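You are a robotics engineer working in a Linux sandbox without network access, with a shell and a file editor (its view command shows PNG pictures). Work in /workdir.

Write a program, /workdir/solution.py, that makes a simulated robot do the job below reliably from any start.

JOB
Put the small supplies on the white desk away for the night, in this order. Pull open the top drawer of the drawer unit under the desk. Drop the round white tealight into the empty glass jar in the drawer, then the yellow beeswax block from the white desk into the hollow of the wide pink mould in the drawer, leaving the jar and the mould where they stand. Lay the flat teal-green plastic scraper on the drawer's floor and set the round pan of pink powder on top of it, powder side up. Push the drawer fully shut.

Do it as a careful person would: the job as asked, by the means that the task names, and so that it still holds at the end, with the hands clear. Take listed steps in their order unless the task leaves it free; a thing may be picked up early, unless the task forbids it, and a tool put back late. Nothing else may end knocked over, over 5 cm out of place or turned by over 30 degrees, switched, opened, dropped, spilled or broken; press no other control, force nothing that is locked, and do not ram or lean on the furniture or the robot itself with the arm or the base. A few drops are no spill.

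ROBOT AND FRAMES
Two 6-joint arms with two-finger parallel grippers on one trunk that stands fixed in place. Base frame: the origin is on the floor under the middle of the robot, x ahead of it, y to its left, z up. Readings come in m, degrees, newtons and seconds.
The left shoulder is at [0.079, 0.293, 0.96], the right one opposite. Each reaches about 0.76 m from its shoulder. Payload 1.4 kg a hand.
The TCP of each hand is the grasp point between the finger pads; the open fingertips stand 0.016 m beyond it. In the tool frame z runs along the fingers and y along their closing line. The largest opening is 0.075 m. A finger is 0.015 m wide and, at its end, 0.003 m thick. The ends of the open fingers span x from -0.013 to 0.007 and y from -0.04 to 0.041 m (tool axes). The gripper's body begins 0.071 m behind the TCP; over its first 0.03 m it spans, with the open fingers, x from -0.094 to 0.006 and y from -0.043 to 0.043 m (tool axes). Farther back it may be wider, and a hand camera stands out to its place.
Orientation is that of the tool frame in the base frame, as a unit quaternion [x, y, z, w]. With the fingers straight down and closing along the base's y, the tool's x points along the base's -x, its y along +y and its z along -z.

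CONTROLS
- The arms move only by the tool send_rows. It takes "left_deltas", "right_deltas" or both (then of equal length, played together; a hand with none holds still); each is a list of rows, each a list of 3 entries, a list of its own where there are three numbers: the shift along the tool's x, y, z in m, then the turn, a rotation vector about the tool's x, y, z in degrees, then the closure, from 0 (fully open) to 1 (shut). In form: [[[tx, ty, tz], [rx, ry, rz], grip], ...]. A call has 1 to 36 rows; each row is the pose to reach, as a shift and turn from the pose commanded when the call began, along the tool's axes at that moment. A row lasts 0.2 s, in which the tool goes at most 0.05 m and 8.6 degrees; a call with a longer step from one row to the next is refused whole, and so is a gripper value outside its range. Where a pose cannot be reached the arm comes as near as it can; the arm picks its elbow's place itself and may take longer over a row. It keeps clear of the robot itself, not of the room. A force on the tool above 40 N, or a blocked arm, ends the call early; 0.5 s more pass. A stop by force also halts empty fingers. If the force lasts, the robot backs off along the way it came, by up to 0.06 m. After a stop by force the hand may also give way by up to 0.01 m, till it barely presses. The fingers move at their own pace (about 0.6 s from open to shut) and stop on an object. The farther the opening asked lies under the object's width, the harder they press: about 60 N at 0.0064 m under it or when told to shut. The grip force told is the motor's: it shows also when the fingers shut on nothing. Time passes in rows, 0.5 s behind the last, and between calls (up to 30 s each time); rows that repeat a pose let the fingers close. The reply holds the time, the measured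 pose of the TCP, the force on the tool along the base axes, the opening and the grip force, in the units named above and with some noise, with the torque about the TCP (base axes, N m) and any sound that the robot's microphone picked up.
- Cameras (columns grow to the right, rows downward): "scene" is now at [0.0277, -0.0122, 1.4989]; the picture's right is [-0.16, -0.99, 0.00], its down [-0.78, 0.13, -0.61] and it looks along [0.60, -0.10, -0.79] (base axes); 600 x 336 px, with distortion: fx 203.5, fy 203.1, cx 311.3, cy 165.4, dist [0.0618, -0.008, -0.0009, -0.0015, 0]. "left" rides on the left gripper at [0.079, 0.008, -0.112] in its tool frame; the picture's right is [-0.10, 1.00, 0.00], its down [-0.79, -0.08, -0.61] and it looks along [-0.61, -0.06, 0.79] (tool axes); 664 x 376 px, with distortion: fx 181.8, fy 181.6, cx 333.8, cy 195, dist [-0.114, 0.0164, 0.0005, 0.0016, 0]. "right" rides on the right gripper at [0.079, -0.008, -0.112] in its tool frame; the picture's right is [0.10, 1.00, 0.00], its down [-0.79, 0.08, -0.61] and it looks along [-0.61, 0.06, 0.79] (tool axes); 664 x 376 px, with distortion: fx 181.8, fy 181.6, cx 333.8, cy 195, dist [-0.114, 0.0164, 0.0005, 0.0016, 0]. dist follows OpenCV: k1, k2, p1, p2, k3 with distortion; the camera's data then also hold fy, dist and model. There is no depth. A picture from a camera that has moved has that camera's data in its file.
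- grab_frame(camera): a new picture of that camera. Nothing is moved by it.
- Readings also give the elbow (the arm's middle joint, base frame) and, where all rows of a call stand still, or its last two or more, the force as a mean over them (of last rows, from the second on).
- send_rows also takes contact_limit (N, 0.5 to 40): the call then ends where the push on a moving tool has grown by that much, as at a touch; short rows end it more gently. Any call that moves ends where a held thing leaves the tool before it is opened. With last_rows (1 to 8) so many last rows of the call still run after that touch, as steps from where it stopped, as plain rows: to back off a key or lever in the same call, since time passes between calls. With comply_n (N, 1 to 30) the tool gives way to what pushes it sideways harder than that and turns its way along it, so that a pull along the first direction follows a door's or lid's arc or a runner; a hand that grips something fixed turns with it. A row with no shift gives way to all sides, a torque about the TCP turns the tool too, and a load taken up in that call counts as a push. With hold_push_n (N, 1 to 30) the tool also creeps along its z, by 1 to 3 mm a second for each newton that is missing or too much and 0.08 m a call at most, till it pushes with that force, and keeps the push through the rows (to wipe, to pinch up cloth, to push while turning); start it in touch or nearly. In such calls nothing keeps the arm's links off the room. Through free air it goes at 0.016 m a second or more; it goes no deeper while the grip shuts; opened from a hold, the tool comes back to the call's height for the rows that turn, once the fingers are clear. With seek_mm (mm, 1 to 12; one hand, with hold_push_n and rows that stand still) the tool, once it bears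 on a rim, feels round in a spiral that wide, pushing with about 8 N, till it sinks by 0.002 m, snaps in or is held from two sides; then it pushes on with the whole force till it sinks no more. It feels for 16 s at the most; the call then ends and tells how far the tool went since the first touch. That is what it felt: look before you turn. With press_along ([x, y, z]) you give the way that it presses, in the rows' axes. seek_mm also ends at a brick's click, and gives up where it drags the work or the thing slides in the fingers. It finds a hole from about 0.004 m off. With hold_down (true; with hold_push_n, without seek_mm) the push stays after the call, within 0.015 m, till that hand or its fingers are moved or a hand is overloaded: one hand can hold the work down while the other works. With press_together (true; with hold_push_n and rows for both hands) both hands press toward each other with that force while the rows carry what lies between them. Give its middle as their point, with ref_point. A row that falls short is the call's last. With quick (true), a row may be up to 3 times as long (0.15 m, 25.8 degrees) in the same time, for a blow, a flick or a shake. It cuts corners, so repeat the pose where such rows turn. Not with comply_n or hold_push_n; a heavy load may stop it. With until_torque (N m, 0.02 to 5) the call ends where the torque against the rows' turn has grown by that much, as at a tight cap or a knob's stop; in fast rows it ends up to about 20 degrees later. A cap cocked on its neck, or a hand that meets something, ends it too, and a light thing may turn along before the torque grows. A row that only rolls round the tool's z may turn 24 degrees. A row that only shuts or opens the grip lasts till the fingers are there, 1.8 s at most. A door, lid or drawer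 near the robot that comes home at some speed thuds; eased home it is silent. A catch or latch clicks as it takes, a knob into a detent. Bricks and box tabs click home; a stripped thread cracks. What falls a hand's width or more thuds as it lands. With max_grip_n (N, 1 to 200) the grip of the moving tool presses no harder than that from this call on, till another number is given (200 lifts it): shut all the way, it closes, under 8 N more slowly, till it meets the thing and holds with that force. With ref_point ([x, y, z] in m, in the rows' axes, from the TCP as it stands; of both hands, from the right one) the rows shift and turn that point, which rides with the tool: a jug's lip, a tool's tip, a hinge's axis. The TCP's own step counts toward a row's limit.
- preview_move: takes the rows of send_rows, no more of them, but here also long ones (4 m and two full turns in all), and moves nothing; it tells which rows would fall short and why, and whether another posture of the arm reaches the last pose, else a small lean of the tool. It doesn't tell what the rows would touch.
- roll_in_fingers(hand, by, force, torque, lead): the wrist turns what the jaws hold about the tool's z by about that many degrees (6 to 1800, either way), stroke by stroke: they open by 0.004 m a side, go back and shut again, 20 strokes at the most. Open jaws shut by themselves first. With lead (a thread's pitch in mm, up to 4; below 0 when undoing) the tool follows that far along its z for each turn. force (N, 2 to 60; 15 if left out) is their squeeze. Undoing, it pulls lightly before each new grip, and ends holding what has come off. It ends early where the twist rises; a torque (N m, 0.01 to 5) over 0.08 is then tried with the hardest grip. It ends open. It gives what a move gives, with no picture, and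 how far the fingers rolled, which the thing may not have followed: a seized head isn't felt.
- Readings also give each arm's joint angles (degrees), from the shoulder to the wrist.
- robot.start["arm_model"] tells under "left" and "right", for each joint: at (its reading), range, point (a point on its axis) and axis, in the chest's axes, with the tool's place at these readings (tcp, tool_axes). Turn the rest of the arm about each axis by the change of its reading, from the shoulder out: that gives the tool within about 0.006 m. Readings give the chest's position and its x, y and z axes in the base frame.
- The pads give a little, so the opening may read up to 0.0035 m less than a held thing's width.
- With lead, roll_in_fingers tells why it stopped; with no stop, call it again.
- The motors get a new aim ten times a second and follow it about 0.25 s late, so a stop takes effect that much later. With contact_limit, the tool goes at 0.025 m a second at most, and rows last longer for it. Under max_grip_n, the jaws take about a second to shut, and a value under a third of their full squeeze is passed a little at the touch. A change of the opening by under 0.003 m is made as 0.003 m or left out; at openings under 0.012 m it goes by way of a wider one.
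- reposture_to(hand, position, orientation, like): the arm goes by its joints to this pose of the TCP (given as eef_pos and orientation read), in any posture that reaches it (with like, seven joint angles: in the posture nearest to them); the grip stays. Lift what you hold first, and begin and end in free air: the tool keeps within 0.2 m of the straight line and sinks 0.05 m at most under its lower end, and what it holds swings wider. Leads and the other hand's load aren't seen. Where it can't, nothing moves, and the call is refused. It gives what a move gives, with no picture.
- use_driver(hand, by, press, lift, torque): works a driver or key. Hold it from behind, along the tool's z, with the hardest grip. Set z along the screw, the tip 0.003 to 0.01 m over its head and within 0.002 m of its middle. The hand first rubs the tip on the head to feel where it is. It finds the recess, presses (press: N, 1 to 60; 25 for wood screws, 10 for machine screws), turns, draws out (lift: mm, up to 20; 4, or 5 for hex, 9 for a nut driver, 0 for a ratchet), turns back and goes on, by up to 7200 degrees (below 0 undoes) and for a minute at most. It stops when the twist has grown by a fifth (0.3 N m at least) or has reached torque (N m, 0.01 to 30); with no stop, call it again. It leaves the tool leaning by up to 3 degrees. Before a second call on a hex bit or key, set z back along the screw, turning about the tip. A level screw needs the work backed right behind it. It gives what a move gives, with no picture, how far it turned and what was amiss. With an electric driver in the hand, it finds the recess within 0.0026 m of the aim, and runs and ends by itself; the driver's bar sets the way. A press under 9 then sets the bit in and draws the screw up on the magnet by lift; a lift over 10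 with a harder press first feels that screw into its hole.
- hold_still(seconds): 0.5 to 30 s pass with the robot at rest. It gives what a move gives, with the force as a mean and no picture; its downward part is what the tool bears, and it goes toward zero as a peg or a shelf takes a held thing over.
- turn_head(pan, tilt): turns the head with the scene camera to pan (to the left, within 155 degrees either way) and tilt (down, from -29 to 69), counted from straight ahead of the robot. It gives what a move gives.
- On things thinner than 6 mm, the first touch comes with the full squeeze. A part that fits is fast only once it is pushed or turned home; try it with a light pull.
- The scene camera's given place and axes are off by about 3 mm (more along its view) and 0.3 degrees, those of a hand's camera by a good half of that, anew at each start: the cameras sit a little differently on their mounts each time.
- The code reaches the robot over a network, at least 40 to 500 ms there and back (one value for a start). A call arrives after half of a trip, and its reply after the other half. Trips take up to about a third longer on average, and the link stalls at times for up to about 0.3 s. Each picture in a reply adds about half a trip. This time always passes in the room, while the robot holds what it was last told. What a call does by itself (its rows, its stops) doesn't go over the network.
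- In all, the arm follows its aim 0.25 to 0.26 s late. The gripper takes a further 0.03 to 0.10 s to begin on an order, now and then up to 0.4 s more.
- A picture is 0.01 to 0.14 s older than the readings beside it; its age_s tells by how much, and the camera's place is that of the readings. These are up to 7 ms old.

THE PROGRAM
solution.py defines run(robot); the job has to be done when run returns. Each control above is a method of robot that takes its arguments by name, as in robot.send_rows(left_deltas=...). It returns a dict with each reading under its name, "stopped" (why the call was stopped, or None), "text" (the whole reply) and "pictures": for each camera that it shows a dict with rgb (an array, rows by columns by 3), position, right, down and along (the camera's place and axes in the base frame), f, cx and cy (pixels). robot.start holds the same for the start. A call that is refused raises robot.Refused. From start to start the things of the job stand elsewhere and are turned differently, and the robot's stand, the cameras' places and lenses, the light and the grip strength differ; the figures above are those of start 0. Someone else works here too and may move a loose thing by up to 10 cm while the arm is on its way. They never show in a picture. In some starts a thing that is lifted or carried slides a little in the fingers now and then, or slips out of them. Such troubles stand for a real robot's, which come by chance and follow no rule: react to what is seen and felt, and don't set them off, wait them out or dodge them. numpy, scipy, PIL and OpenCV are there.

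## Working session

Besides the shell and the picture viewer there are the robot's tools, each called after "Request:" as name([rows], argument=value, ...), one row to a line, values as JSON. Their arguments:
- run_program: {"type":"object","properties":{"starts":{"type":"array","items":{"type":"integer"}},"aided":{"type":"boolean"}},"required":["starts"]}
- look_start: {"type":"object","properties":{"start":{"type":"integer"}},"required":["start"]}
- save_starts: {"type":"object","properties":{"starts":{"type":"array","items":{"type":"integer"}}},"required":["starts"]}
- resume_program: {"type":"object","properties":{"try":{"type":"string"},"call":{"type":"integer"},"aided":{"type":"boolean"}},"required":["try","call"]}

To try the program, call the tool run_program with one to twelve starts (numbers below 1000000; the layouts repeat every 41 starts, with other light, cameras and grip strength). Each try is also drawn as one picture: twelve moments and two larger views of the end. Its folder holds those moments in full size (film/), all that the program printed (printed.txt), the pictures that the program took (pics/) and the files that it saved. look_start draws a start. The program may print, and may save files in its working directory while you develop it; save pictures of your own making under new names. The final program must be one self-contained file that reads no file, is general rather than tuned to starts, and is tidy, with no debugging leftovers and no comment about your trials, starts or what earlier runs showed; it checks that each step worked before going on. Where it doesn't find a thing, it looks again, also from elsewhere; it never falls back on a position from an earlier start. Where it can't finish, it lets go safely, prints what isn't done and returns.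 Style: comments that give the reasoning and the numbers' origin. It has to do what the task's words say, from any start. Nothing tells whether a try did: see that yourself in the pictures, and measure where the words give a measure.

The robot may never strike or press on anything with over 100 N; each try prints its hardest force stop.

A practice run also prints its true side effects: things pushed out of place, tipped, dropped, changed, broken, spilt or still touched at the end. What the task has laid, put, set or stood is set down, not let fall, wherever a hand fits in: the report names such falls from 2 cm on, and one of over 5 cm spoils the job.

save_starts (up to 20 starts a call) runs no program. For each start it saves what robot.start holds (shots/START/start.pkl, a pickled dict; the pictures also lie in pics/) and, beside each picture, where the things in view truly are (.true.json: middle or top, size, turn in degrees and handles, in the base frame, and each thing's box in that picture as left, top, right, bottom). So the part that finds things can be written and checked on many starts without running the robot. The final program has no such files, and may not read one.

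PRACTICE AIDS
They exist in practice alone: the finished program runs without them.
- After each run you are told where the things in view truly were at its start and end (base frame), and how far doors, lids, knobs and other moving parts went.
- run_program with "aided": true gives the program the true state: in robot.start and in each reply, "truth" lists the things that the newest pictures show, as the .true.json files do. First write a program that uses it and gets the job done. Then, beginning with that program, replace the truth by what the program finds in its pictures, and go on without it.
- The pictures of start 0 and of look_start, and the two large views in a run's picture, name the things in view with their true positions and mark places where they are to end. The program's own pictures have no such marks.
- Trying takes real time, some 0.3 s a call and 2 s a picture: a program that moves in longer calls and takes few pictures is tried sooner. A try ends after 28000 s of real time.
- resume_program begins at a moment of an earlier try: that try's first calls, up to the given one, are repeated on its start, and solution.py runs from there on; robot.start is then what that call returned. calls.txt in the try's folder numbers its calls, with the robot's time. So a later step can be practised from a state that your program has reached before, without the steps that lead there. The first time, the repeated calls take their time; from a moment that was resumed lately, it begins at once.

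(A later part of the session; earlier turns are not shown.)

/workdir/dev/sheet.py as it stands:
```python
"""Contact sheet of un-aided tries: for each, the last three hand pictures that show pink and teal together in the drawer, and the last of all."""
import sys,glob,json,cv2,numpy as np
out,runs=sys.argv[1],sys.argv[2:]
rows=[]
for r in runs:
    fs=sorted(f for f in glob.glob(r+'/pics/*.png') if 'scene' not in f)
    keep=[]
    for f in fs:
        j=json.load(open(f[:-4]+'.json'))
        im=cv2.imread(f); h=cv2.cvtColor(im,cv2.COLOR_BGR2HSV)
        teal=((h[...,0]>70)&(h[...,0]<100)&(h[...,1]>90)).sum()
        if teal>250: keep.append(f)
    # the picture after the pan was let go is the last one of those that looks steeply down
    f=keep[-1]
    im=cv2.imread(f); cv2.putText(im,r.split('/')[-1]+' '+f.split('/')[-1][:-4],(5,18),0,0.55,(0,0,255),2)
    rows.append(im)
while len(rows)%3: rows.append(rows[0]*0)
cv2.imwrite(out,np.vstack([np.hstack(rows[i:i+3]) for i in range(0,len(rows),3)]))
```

View /tmp/m.png

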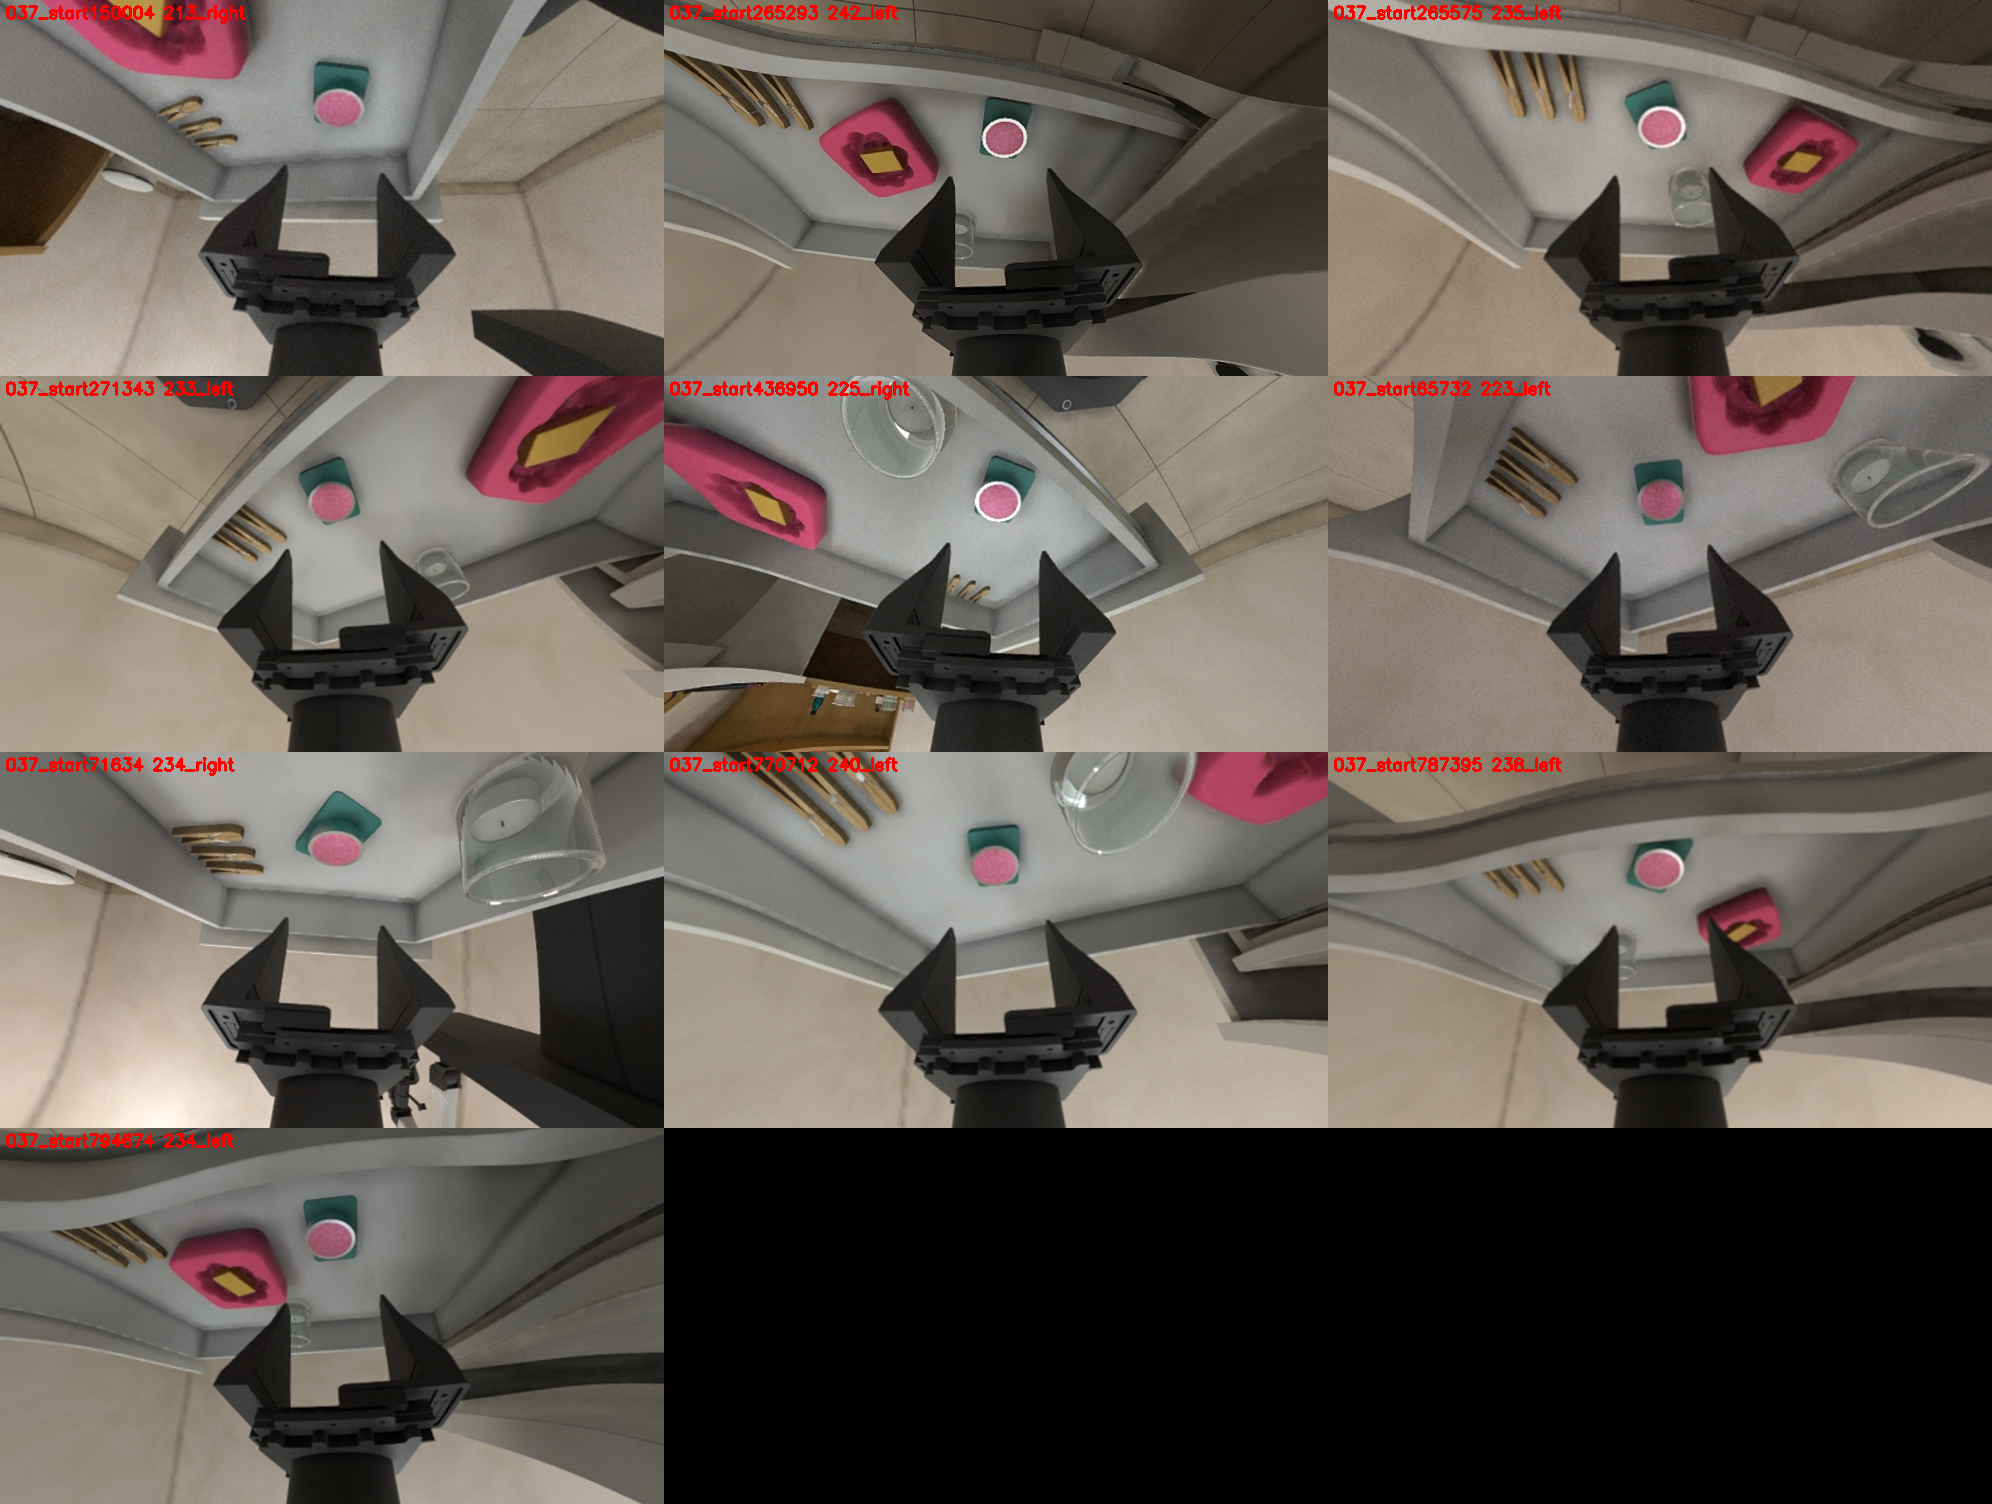

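```bash
cd /workdir && for s in 150004 71634 770712; do echo $s; ls runs/037_start$s/pics/*.png | xargs -n1 basename | tr '\n' ' '; echo; ls runs/037_start$s/film | tr '\n' ' '; echo; done; cat dev/mos.py
```

```text
150004
000_left.png 000_right.png 000_scene.png 008_scene.png 010_scene.png 012_scene.png 014_left.png 016_right.png 022_right.png 039_left.png 061_scene.png 066_right.png 071_right.png 076_right.png 079_right.png 091_right.png 094_right.png 103_right.png 108_right.png 113_right.png 124_right.png 128_right.png 131_right.png 143_right.png 148_right.png 151_right.png 164_right.png 178_right.png 182_right.png 186_right.png 199_right.png 202_right.png 213_right.png 219_left.png 233_right.png 245_right.png 
00_0s.png 01_14s.png 02_32s.png 03_52s.png 04_81s.png 05_108s.png 06_137s.png 07_169s.png 08_213s.png 09_254s.png 10_323s.png 11_388s.png 
71634
000_left.png 000_right.png 000_scene.png 008_scene.png 010_scene.png 012_scene.png 014_left.png 016_right.png 022_right.png 039_left.png 060_scene.png 066_right.png 071_right.png 076_right.png 079_right.png 083_right.png 089_right.png 094_right.png 097_right.png 109_right.png 112_right.png 116_right.png 125_right.png 129_right.png 133_right.png 142_right.png 146_right.png 149_right.png 162_right.png 167_right.png 170_right.png 183_right.png 197_right.png 203_right.png 207_right.png 222_right.png 226_right.png 234_right.png 240_left.png 255_right.png 267_right.png 
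00_0s.png 01_14s.png 02_36s.png 03_61s.png 04_86s.png 05_114s.png 06_140s.png 07_182s.png 08_226s.png 09_281s.png 10_355s.png 11_430s.png 
770712
000_left.png 000_right.png 000_scene.png 008_scene.png 010_scene.png 012_scene.png 014_left.png 016_right.png 022_left.png 036_left.png 053_right.png 075_scene.png 080_left.png 085_left.png 090_left.png 093_left.png 103_left.png 106_left.png 110_left.png 113_left.png 123_left.png 128_left.png 131_left.png 143_left.png 146_left.png 149_left.png 162_left.png 167_left.png 170_left.png 185_left.png 200_left.png 204_left.png 207_left.png 220_left.png 223_left.png 226_left.png 240_left.png 246_right.png 260_left.png 271_left.png 
00_0s.png 01_16s.png 02_38s.png 03_68s.png 04_100s.png 05_129s.png 06_160s.png 07_205s.png 08_262s.png 09_326s.png 10_405s.png 11_501s.png 
import sys,cv2,numpy as np
# usage: mos.py out cols scale files...
out,cols,sc=sys.argv[1],int(sys.argv[2]),float(sys.argv[3])
ims=[]
for f in sys.argv[4:]:
    im=cv2.imread(f);c=np.zeros((376,664,3),np.uint8)
    if im.shape[0]>376 or im.shape[1]>664: 
        k=min(376/im.shape[0],664/im.shape[1]);im=cv2.resize(im,None,fx=k,fy=k,interpolation=cv2.INTER_AREA)
    c[:im.shape[0],:im.shape[1]]=im
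    c=cv2.resize(c,None,fx=sc,fy=sc,interpolation=cv2.INTER_CUBIC if sc>1 else cv2.INTER_AREA)
    cv2.putText(c,f.split('/')[-1][:-4],(5,18),0,0.55,(0,0,255),2);ims.append(c)
while len(ims)%cols: ims.append(ims[0]*0)
cv2.imwrite(out,np.vstack([np.hstack(ims[i:i+cols]) for i in range(0,len(ims),cols)]))
```

View /workdir/runs/037_start150004/film.png

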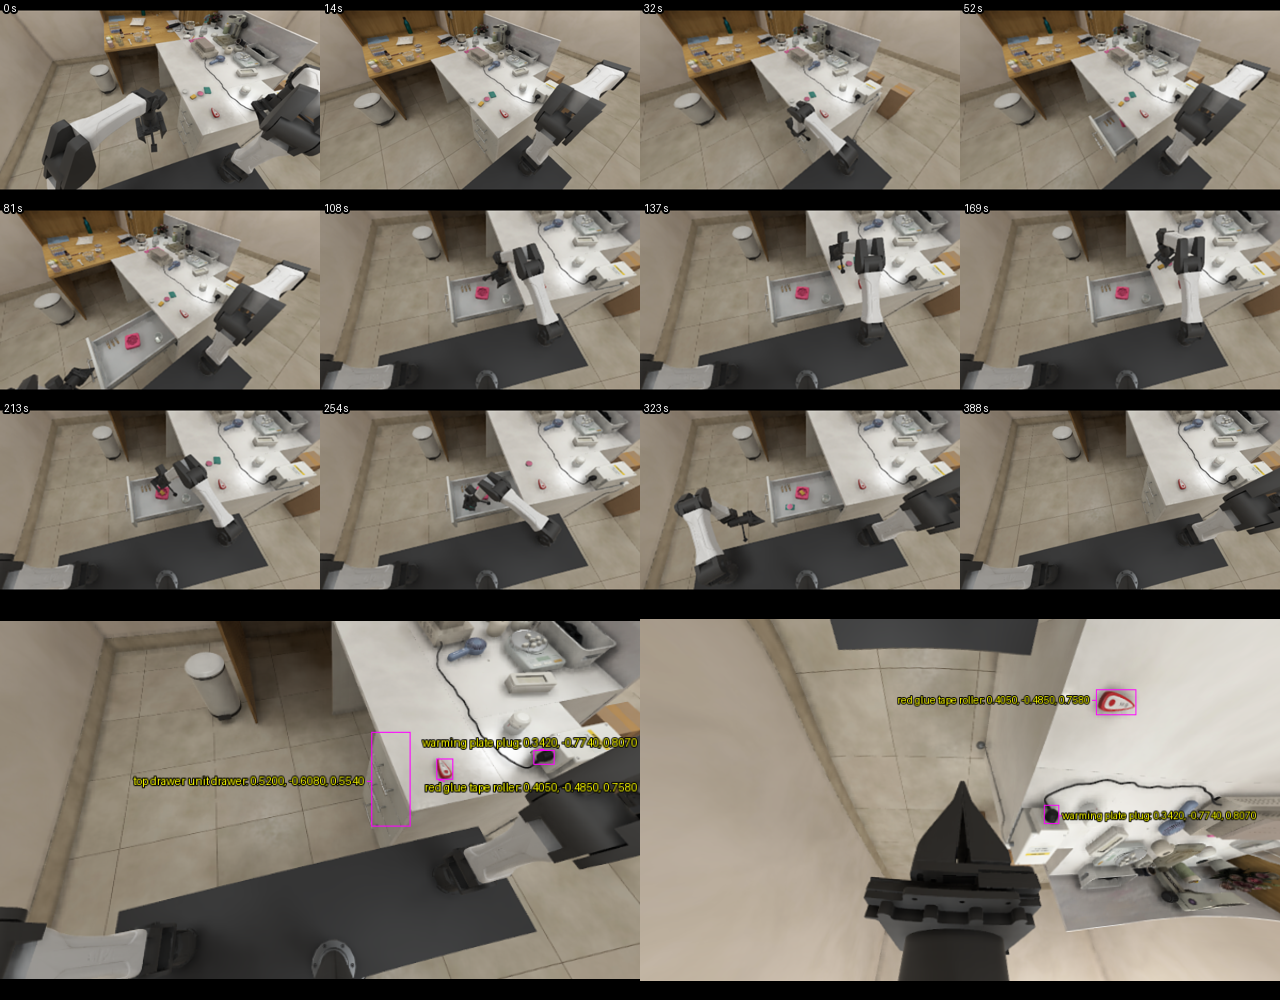

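```bash
cd /workdir && python3 dev/mos.py /tmp/m.png 3 1 runs/037_start150004/pics/103_right.png runs/037_start150004/pics/108_right.png runs/037_start150004/pics/143_right.png runs/037_start71634/pics/162_right.png runs/037_start71634/pics/197_right.png runs/037_start71634/film/10_355s.png runs/037_start770712/pics/162_left.png runs/037_start770712/pics/200_left.png runs/037_start770712/film/10_405s.png
```

```text
(no output)
```

View /tmp/m.png

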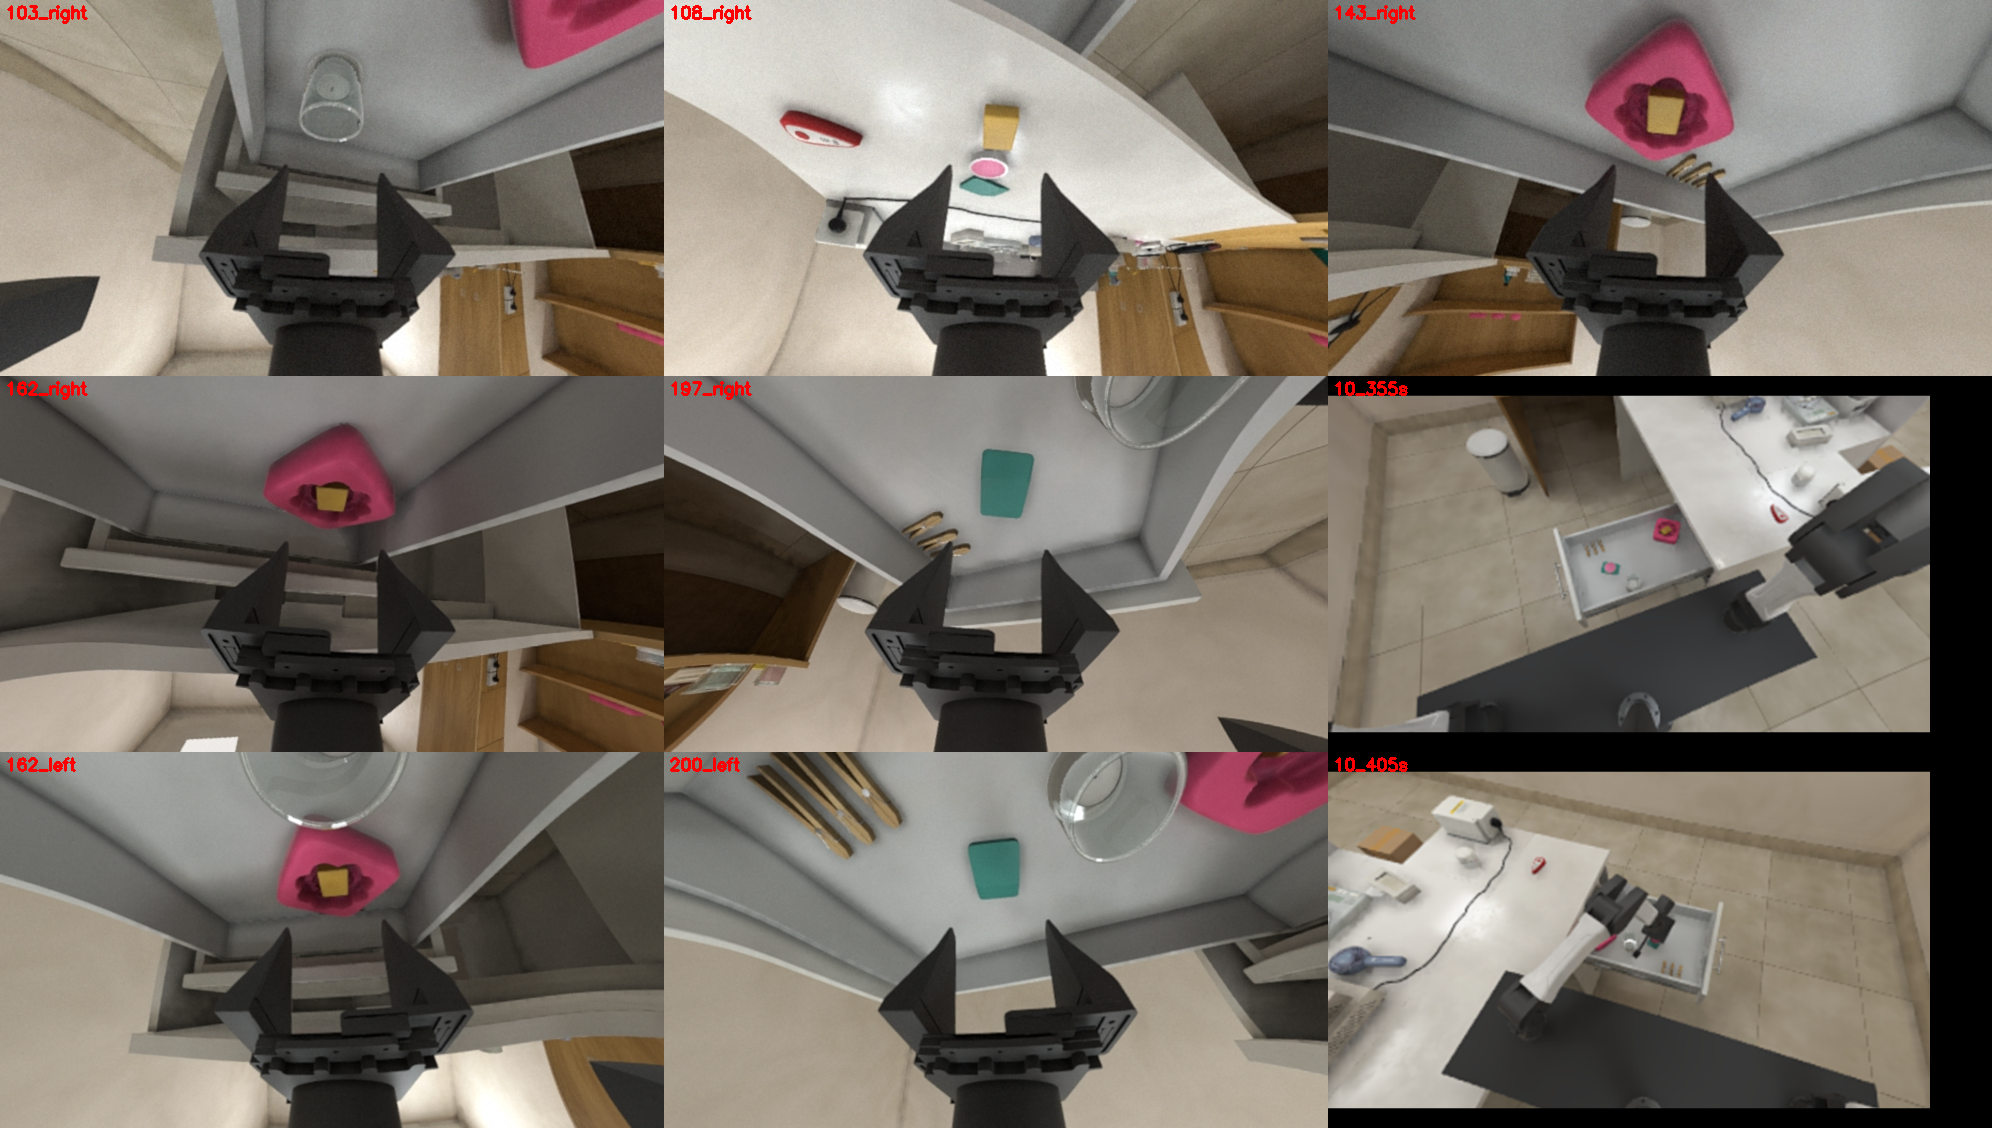

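Request:
run_program(starts=[460837,954191,261468,379949,874964,607350,283188,366846,761851,359110])

```text
start 460837: the program ran to its end; ended at 423 s after 212 calls; force stops 0; side effects: none; picture: runs/038_start460837/film.png
truly, at the start (base frame, m): top drawer unit drawer middle [0.48, 0.508, 0.554], slid to 0.0 (shut 0.0, open 0.535); tealight middle [0.215, 0.266, 0.758], turned -155.0 degrees; yellow beeswax block middle [0.467, 0.373, 0.758], turned -161.0 degrees; green plastic wax scraper middle [0.337, 0.476, 0.753], turned 148.0 degrees; pan of pink mica middle [0.211, 0.445, 0.756], turned -171.0 degrees; fan button middle [0.059, 0.704, 0.779], slid to -0.0 (shut 0.0, open 0.002); blue hand fan middle [0.053, 0.725, 0.768], turned 16.0 degrees; warming plate cord middle [0.34, 0.599, 0.757]; fan rotor middle [0.039, 0.773, 0.768], turned to 0.0 degrees (shut 0.0, open 360.0); wick case lid middle [0.305, 0.868, 0.785], turned to -0.0 degrees (shut 0.0, open 125.0); cream wick case middle [0.307, 0.865, 0.765], turned -13.0 degrees; wax chunk middle [0.127, 0.933, 0.797], turned 63.0 degrees; scale lamp key middle [0.233, 0.932, 0.782], slid to -0.0 (shut 0.0, open 0.002); dial middle [0.49, 0.7, 0.798], turned to 0.0 degrees (shut 0.0, open 355.0); wax chunk middle [0.135, 0.962, 0.797], turned 55.0 degrees; kitchen timer middle [0.49, 0.7, 0.767], turned 0.0 degrees
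truly, at the end (base frame, m): top drawer unit drawer middle [0.48, 0.508, 0.554], slid to -0.0 (shut 0.0, open 0.535); tealight middle [0.538, 0.502, 0.553], turned 99.0 degrees; spare candle jar middle [0.53, 0.502, 0.571], turned -25.0 degrees; yellow beeswax block middle [0.382, 0.554, 0.56], turned 150.0 degrees; flat pink lotus mould middle [0.382, 0.557, 0.555], turned 100.0 degrees; green plastic wax scraper middle [0.392, 0.707, 0.541], turned 164.0 degrees; pan of pink mica middle [0.394, 0.706, 0.55], turned -141.0 degrees; blue hand fan middle [0.053, 0.725, 0.768], turned 16.0 degrees; warming plate middle [-0.163, 0.688, 0.804], turned 2.0 degrees; warming plate cord middle [0.34, 0.599, 0.757]
truly, parts that move: top drawer unit drawer slides from 0 (shut) to 535 (open) mm: 0 at the start, 0 to 535 on the way, -0 at the end; fan button slides from 0 (shut) to 2 (open) mm: -0 at the start, -0 to -0 on the way, -0 at the end; fan rotor turns from 0 (shut) to 360 (open) degrees: 0 at the start, 0 to 0 on the way, 0 at the end; wick case lid turns from 0 (shut) to 125 (open) degrees: -0 at the start, -0 to -0 on the way, -0 at the end; scale lamp key slides from 0 (shut) to 2 (open) mm: -0 at the start, -0 to -0 on the way, -0 at the end; dial turns from 0 (shut) to 355 (open) degrees: 0 at the start, 0 to 0 on the way, 0 at the end; middle drawer unit drawer slides from 0 (shut) to 535 (open) mm: 0 at the start, 0 to 0 on the way, 0 at the end; back wick peg jaw turns from 0 (shut) to 14 (open) degrees: -0 at the start, -0 to -0 on the way, -0 at the end

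start 954191: the program ran to its end; ended at 513 s after 292 calls; force stops 0; side effects: none; picture: runs/038_start954191/film.png
truly, at the start (base frame, m): top drawer unit drawer middle [0.84, 0.161, 0.554], slid to 0.0 (shut 0.0, open 0.535); tealight middle [0.535, 0.099, 0.758], turned 16.0 degrees; yellow beeswax block middle [0.618, 0.075, 0.758], turned -167.0 degrees; green plastic wax scraper middle [0.617, 0.242, 0.753], turned -82.0 degrees; pan of pink mica middle [0.526, 0.332, 0.756], turned -17.0 degrees; red glue tape roller middle [0.752, 0.181, 0.758], turned -45.0 degrees
truly, at the end (base frame, m): top drawer unit drawer middle [0.84, 0.161, 0.554], slid to -0.0 (shut 0.0, open 0.535); tealight middle [0.834, 0.122, 0.553], turned -28.0 degrees; spare candle jar middle [0.836, 0.125, 0.571], turned 111.0 degrees; yellow beeswax block middle [0.894, 0.273, 0.56], turned -150.0 degrees; flat pink lotus mould middle [0.895, 0.274, 0.555], turned 113.0 degrees; green plastic wax scraper middle [0.802, 0.002, 0.541], turned -60.0 degrees; pan of pink mica middle [0.801, 0.004, 0.55], turned -153.0 degrees; small weighing cup middle [-0.148, 0.665, 0.773], turned -45.0 degrees; tub of wax pellets middle [-0.269, 0.622, 0.785], turned 15.0 degrees; yellow beeswax block middle [-0.193, 0.766, 0.758], turned -50.0 degrees
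truly, parts that move: top drawer unit drawer slides from 0 (shut) to 535 (open) mm: 0 at the start, 0 to 535 on the way, -0 at the end; middle drawer unit drawer slides from 0 (shut) to 535 (open) mm: 0 at the start, 0 to 0 on the way, 0 at the end; back wick peg jaw turns from 0 (shut) to 14 (open) degrees: -0 at the start, -0 to -0 on the way, -0 at the end; middle wick peg jaw turns from 0 (shut) to 14 (open) degrees: -0 at the start, -0 to -0 on the way, -0 at the end; front wick peg jaw turns from 0 (shut) to 14 (open) degrees: -0 at the start, -0 to -0 on the way, -0 at the end; dial turns from 0 (shut) to 355 (open) degrees: 0 at the start, 0 to 0 on the way, 0 at the end; fan rotor turns from 0 (shut) to 360 (open) degrees: 0 at the start, 0 to 0 on the way, 0 at the end; fan button slides from 0 (shut) to 2 (open) mm: -0 at the start, -0 to -0 on the way, -0 at the end

start 261468: the program ran to its end; ended at 487 s after 252 calls; force stops 0; side effects: none; picture: runs/038_start261468/film.png
truly, at the start (base frame, m): top drawer unit drawer middle [0.43, 0.508, 0.554], slid to 0.0 (shut 0.0, open 0.535); tealight middle [0.367, 0.367, 0.758], turned -106.0 degrees; yellow beeswax block middle [0.5, 0.353, 0.758], turned 64.0 degrees; green plastic wax scraper middle [0.186, 0.462, 0.753], turned 137.0 degrees; pan of pink mica middle [0.235, 0.374, 0.756], turned 20.0 degrees; red glue tape roller middle [0.457, 0.46, 0.758], turned 0.0 degrees; warming plate cord middle [0.29, 0.599, 0.757]; dial middle [0.44, 0.7, 0.798], turned to 0.0 degrees (shut 0.0, open 355.0)
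truly, at the end (base frame, m): top drawer unit drawer middle [0.43, 0.508, 0.554], slid to -0.0 (shut 0.0, open 0.535); flat pink lotus mould middle [0.38, 0.587, 0.555], turned 178.0 degrees; green plastic wax scraper middle [0.447, 0.438, 0.541], turned -44.0 degrees; pan of pink mica middle [0.446, 0.439, 0.55], turned -115.0 degrees; blue hand fan middle [0.003, 0.725, 0.768], turned 16.0 degrees; fan rotor middle [-0.011, 0.773, 0.768], turned to 0.0 degrees (shut 0.0, open 360.0); warming plate cord middle [0.29, 0.599, 0.757]; warming plate middle [-0.213, 0.688, 0.804], turned 2.0 degrees
truly, parts that move: top drawer unit drawer slides from 0 (shut) to 535 (open) mm: 0 at the start, 0 to 535 on the way, -0 at the end; dial turns from 0 (shut) to 355 (open) degrees: 0 at the start, 0 to 0 on the way, 0 at the end; fan button slides from 0 (shut) to 2 (open) mm: -0 at the start, -0 to -0 on the way, -0 at the end; fan rotor turns from 0 (shut) to 360 (open) degrees: 0 at the start, 0 to 0 on the way, 0 at the end; middle drawer unit drawer slides from 0 (shut) to 535 (open) mm: 0 at the start, 0 to 0 on the way, 0 at the end; back wick peg jaw turns from 0 (shut) to 14 (open) degrees: -0 at the start, -0 to -0 on the way, -0 at the end; middle wick peg jaw turns from 0 (shut) to 14 (open) degrees: -0 at the start, -0 to -0 on the way, -0 at the end; front wick peg jaw turns from 0 (shut) to 14 (open) degrees: -0 at the start, -0 to -0 on the way, -0 at the end

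start 379949: the program ran to its end; ended at 461 s after 236 calls; force stops 0; side effects: none; picture: runs/038_start379949/film.png
truly, at the start (base frame, m): top drawer unit drawer middle [0.769, 0.303, 0.554], slid to 0.0 (shut 0.0, open 0.535); tealight middle [0.553, 0.334, 0.758], turned 86.0 degrees; yellow beeswax block middle [0.616, 0.269, 0.758], turned 139.0 degrees; green plastic wax scraper middle [0.776, 0.323, 0.753], turned -46.0 degrees; pan of pink mica middle [0.46, 0.369, 0.756], turned -154.0 degrees
truly, at the end (base frame, m): top drawer unit drawer middle [0.769, 0.303, 0.554], slid to 0.0 (shut 0.0, open 0.535)
truly, parts that move: top drawer unit drawer slides from 0 (shut) to 535 (open) mm: 0 at the start, 0 to 535 on the way, 0 at the end; middle drawer unit drawer slides from 0 (shut) to 535 (open) mm: 0 at the start, 0 to 0 on the way, 0 at the end; back wick peg jaw turns from 0 (shut) to 14 (open) degrees: -0 at the start, -0 to -0 on the way, -0 at the end; middle wick peg jaw turns from 0 (shut) to 14 (open) degrees: -0 at the start, -0 to -0 on the way, -0 at the end; front wick peg jaw turns from 0 (shut) to 14 (open) degrees: -0 at the start, -0 to -0 on the way, -0 at the end; dial turns from 0 (shut) to 355 (open) degrees: 0 at the start, 0 to 0 on the way, 0 at the end; wick case lid turns from 0 (shut) to 125 (open) degrees: -0 at the start, -0 to -0 on the way, -0 at the end; fan button slides from 0 (shut) to 2 (open) mm: -0 at the start, -0 to -0 on the way, -0 at the end

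start 874964: the program ran to its end; ended at 431 s after 240 calls; force stops 0; side effects: none; picture: runs/038_start874964/film.png
truly, at the start (base frame, m): top drawer unit drawer middle [0.53, 0.658, 0.554], slid to 0.0 (shut 0.0, open 0.535); tealight middle [0.525, 0.42, 0.758], turned -101.0 degrees; yellow beeswax block middle [0.649, 0.52, 0.758], turned -8.0 degrees; green plastic wax scraper middle [0.461, 0.648, 0.753], turned 155.0 degrees; pan of pink mica middle [0.391, 0.456, 0.756], turned -53.0 degrees; fan button middle [0.109, 0.854, 0.779], slid to -0.0 (shut 0.0, open 0.002); warming plate cord middle [0.39, 0.749, 0.757]; blue hand fan middle [0.103, 0.875, 0.768], turned 16.0 degrees; warming plate middle [-0.113, 0.838, 0.804], turned 2.0 degrees; fan rotor middle [0.089, 0.923, 0.768], turned to 0.0 degrees (shut 0.0, open 360.0)
truly, at the end (base frame, m): top drawer unit drawer middle [0.53, 0.658, 0.554], slid to -0.0 (shut 0.0, open 0.535); warming plate middle [-0.113, 0.838, 0.804], turned 2.0 degrees
truly, parts that move: top drawer unit drawer slides from 0 (shut) to 535 (open) mm: 0 at the start, 0 to 535 on the way, -0 at the end; fan button slides from 0 (shut) to 2 (open) mm: -0 at the start, -0 to -0 on the way, -0 at the end; fan rotor turns from 0 (shut) to 360 (open) degrees: 0 at the start, 0 to 0 on the way, 0 at the end; middle drawer unit drawer slides from 0 (shut) to 535 (open) mm: 0 at the start, 0 to 0 on the way, 0 at the end; middle wick peg jaw turns from 0 (shut) to 14 (open) degrees: -0 at the start, -0 to -0 on the way, -0 at the end; back wick peg jaw turns from 0 (shut) to 14 (open) degrees: -0 at the start, -0 to -0 on the way, -0 at the end; front wick peg jaw turns from 0 (shut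) to 14 (open) degrees: -0 at the start, -0 to -0 on the way, -0 at the end; dial turns from 0 (shut) to 355 (open) degrees: 0 at the start, 0 to 0 on the way, 0 at the end

start 607350: the program ran to its end; ended at 522 s after 277 calls; force stops 0; side effects: none; picture: runs/038_start607350/film.png
truly, at the start (base frame, m): top drawer unit drawer middle [0.84, 0.162, 0.554], slid to 0.0 (shut 0.0, open 0.535); tealight middle [0.528, 0.325, 0.758], turned -79.0 degrees; yellow beeswax block middle [0.693, 0.027, 0.758], turned 127.0 degrees; green plastic wax scraper middle [0.698, 0.316, 0.753], turned 84.0 degrees; pan of pink mica middle [0.494, 0.149, 0.756], turned -134.0 degrees
truly, at the end (base frame, m): top drawer unit drawer middle [0.84, 0.162, 0.554], slid to -0.0 (shut 0.0, open 0.535); small weighing cup middle [-0.149, 0.665, 0.773], turned -45.0 degrees; tub of wax pellets middle [-0.269, 0.622, 0.785], turned 15.0 degrees
truly, parts that move: top drawer unit drawer slides from 0 (shut) to 535 (open) mm: 0 at the start, 0 to 535 on the way, -0 at the end; middle drawer unit drawer slides from 0 (shut) to 535 (open) mm: 0 at the start, 0 to 0 on the way, 0 at the end; back wick peg jaw turns from 0 (shut) to 14 (open) degrees: -0 at the start, -0 to -0 on the way, -0 at the end; middle wick peg jaw turns from 0 (shut) to 14 (open) degrees: -0 at the start, -0 to -0 on the way, -0 at the end; front wick peg jaw turns from 0 (shut) to 14 (open) degrees: -0 at the start, -0 to -0 on the way, -0 at the end; fan rotor turns from 0 (shut) to 360 (open) degrees: 0 at the start, 0 to 0 on the way, 0 at the end; dial turns from 0 (shut) to 355 (open) degrees: 0 at the start, 0 to 0 on the way, 0 at the end; wick case lid turns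 from 0 (shut) to 125 (open) degrees: -0 at the start, -0 to -0 on the way, -0 at the end

start 283188: the program ran to its end; ended at 601 s after 264 calls; force stops 0; side effects: none; picture: runs/038_start283188/film.png
truly, at the start (base frame, m): top drawer unit drawer middle [0.84, 0.232, 0.554], slid to 0.0 (shut 0.0, open 0.535); tealight middle [0.562, 0.321, 0.758], turned -30.0 degrees; yellow beeswax block middle [0.635, 0.087, 0.758], turned -100.0 degrees; green plastic wax scraper middle [0.658, 0.245, 0.753], turned -137.0 degrees; pan of pink mica middle [0.48, 0.24, 0.756], turned 4.0 degrees
truly, at the end (base frame, m): top drawer unit drawer middle [0.84, 0.232, 0.554], slid to -0.0 (shut 0.0, open 0.535)
truly, parts that move: top drawer unit drawer slides from 0 (shut) to 535 (open) mm: 0 at the start, 0 to 535 on the way, -0 at the end; middle drawer unit drawer slides from 0 (shut) to 535 (open) mm: 0 at the start, 0 to 0 on the way, 0 at the end; back wick peg jaw turns from 0 (shut) to 14 (open) degrees: -0 at the start, -0 to -0 on the way, -0 at the end; middle wick peg jaw turns from 0 (shut) to 14 (open) degrees: -0 at the start, -0 to -0 on the way, -0 at the end; front wick peg jaw turns from 0 (shut) to 14 (open) degrees: -0 at the start, -0 to -0 on the way, -0 at the end; dial turns from 0 (shut) to 355 (open) degrees: 0 at the start, 0 to 0 on the way, 0 at the end; fan rotor turns from 0 (shut) to 360 (open) degrees: 0 at the start, 0 to 0 on the way, 0 at the end; fan button slides from 0 (shut) to 2 (open) mm: -0 at the start, -0 to -0 on the way, -0 at the end

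start 366846: the program ran to its end; ended at 491 s after 262 calls; force stops 1, the hardest at 40 N; side effects: none; picture: runs/038_start366846/film.png
truly, at the start (base frame, m): top drawer unit drawer middle [0.84, 0.232, 0.554], slid to 0.0 (shut 0.0, open 0.535); tealight middle [0.561, 0.157, 0.758], turned -31.0 degrees; yellow beeswax block middle [0.543, 0.28, 0.758], turned -125.0 degrees; green plastic wax scraper middle [0.684, 0.182, 0.753], turned 143.0 degrees; pan of pink mica middle [0.636, 0.409, 0.756], turned -52.0 degrees
truly, at the end (base frame, m): top drawer unit drawer middle [0.84, 0.232, 0.554], slid to -0.0 (shut 0.0, open 0.535)
truly, parts that move: top drawer unit drawer slides from 0 (shut) to 535 (open) mm: 0 at the start, 0 to 535 on the way, -0 at the end; middle drawer unit drawer slides from 0 (shut) to 535 (open) mm: 0 at the start, 0 to 0 on the way, 0 at the end; back wick peg jaw turns from 0 (shut) to 14 (open) degrees: -0 at the start, -0 to -0 on the way, -0 at the end; middle wick peg jaw turns from 0 (shut) to 14 (open) degrees: -0 at the start, -0 to -0 on the way, -0 at the end; front wick peg jaw turns from 0 (shut) to 14 (open) degrees: -0 at the start, -0 to -0 on the way, -0 at the end; dial turns from 0 (shut) to 355 (open) degrees: 0 at the start, 0 to 0 on the way, 0 at the end; fan rotor turns from 0 (shut) to 360 (open) degrees: 0 at the start, 0 to 0 on the way, 0 at the end; wick case lid turns from 0 (shut) to 125 (open) degrees: -0 at the start, -0 to -0 on the way, -0 at the end

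start 761851: the program ran to its end; ended at 416 s after 197 calls; force stops 0; side effects: none; picture: runs/038_start761851/film.png
truly, at the start (base frame, m): top drawer unit drawer middle [0.769, 0.161, 0.554], slid to 0.0 (shut 0.0, open 0.535); tealight middle [0.478, 0.235, 0.758], turned -63.0 degrees; yellow beeswax block middle [0.585, 0.176, 0.758], turned -62.0 degrees; green plastic wax scraper middle [0.557, 0.38, 0.753], turned -28.0 degrees; pan of pink mica middle [0.436, 0.348, 0.756], turned -174.0 degrees; red glue tape roller middle [0.677, 0.185, 0.758], turned -45.0 degrees
truly, at the end (base frame, m): top drawer unit drawer middle [0.769, 0.161, 0.554], slid to -0.0 (shut 0.0, open 0.535); tealight middle [0.95, 0.264, 0.553], turned -79.0 degrees; spare candle jar middle [0.958, 0.262, 0.571], turned 14.0 degrees; yellow beeswax block middle [0.753, 0.202, 0.56], turned -151.0 degrees; flat pink lotus mould middle [0.75, 0.204, 0.555], turned -37.0 degrees; green plastic wax scraper middle [0.823, 0.34, 0.541], turned -15.0 degrees; pan of pink mica middle [0.825, 0.342, 0.55], turned 156.0 degrees
truly, parts that move: top drawer unit drawer slides from 0 (shut) to 535 (open) mm: 0 at the start, 0 to 535 on the way, -0 at the end; middle drawer unit drawer slides from 0 (shut) to 535 (open) mm: 0 at the start, 0 to 0 on the way, 0 at the end; back wick peg jaw turns from 0 (shut) to 14 (open) degrees: -0 at the start, -0 to -0 on the way, -0 at the end; middle wick peg jaw turns from 0 (shut) to 14 (open) degrees: -0 at the start, -0 to -0 on the way, -0 at the end; front wick peg jaw turns from 0 (shut) to 14 (open) degrees: -0 at the start, -0 to -0 on the way, -0 at the end; dial turns from 0 (shut) to 355 (open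) degrees: 0 at the start, 0 to 0 on the way, 0 at the end; fan rotor turns from 0 (shut) to 360 (open) degrees: 0 at the start, 0 to 0 on the way, 0 at the end; wick case lid turns from 0 (shut) to 125 (open) degrees: -0 at the start, -0 to -0 on the way, -0 at the end

start 359110: the program ran to its end; ended at 449 s after 224 calls; force stops 1, the hardest at 40 N; side effects: none; picture: runs/038_start359110/film.png
truly, at the start (base frame, m): top drawer unit drawer middle [0.84, 0.232, 0.554], slid to 0.0 (shut 0.0, open 0.535); tealight middle [0.513, 0.227, 0.758], turned 143.0 degrees; yellow beeswax block middle [0.561, 0.188, 0.758], turned 58.0 degrees; green plastic wax scraper middle [0.586, 0.279, 0.753], turned 136.0 degrees; pan of pink mica middle [0.542, 0.394, 0.756], turned 109.0 degrees
truly, at the end (base frame, m): top drawer unit drawer middle [0.84, 0.232, 0.554], slid to -0.0 (shut 0.0, open 0.535)
truly, parts that move: top drawer unit drawer slides from 0 (shut) to 535 (open) mm: 0 at the start, 0 to 535 on the way, -0 at the end; middle drawer unit drawer slides from 0 (shut) to 535 (open) mm: 0 at the start, 0 to 0 on the way, 0 at the end; back wick peg jaw turns from 0 (shut) to 14 (open) degrees: -0 at the start, -0 to -0 on the way, -0 at the end; middle wick peg jaw turns from 0 (shut) to 14 (open) degrees: -0 at the start, -0 to -0 on the way, -0 at the end; front wick peg jaw turns from 0 (shut) to 14 (open) degrees: -0 at the start, -0 to -0 on the way, -0 at the end; fan rotor turns from 0 (shut) to 360 (open) degrees: 0 at the start, 0 to 0 on the way, 0 at the end; wick case lid turns from 0 (shut) to 125 (open) degrees: -0 at the start, -0 to -0 on the way, -0 at the end; dial turns from 0 (shut) to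 355 (open) degrees: 0 at the start, 0 to 0 on the way, 0 at the end
```

```bash
cd /workdir && for d in runs/038_*; do echo "== $d"; cat $d/printed.txt; done; python3 dev/sheet.py /tmp/m.png runs/038_start*; head -5 runs/038_start366846/calls.txt; grep -n -i -E "stop|force" runs/038_start366846/calls.txt | head -30
```

```text
== runs/038_start261468
== runs/038_start283188
== runs/038_start359110
== runs/038_start366846
== runs/038_start379949
== runs/038_start460837
== runs/038_start607350
== runs/038_start761851
== runs/038_start874964
== runs/038_start954191
1 0.8 s reposture_to
2 1.7 s reposture_to
3 5.6 s send_rows
4 10.0 s send_rows
5 11.3 s turn_head
```

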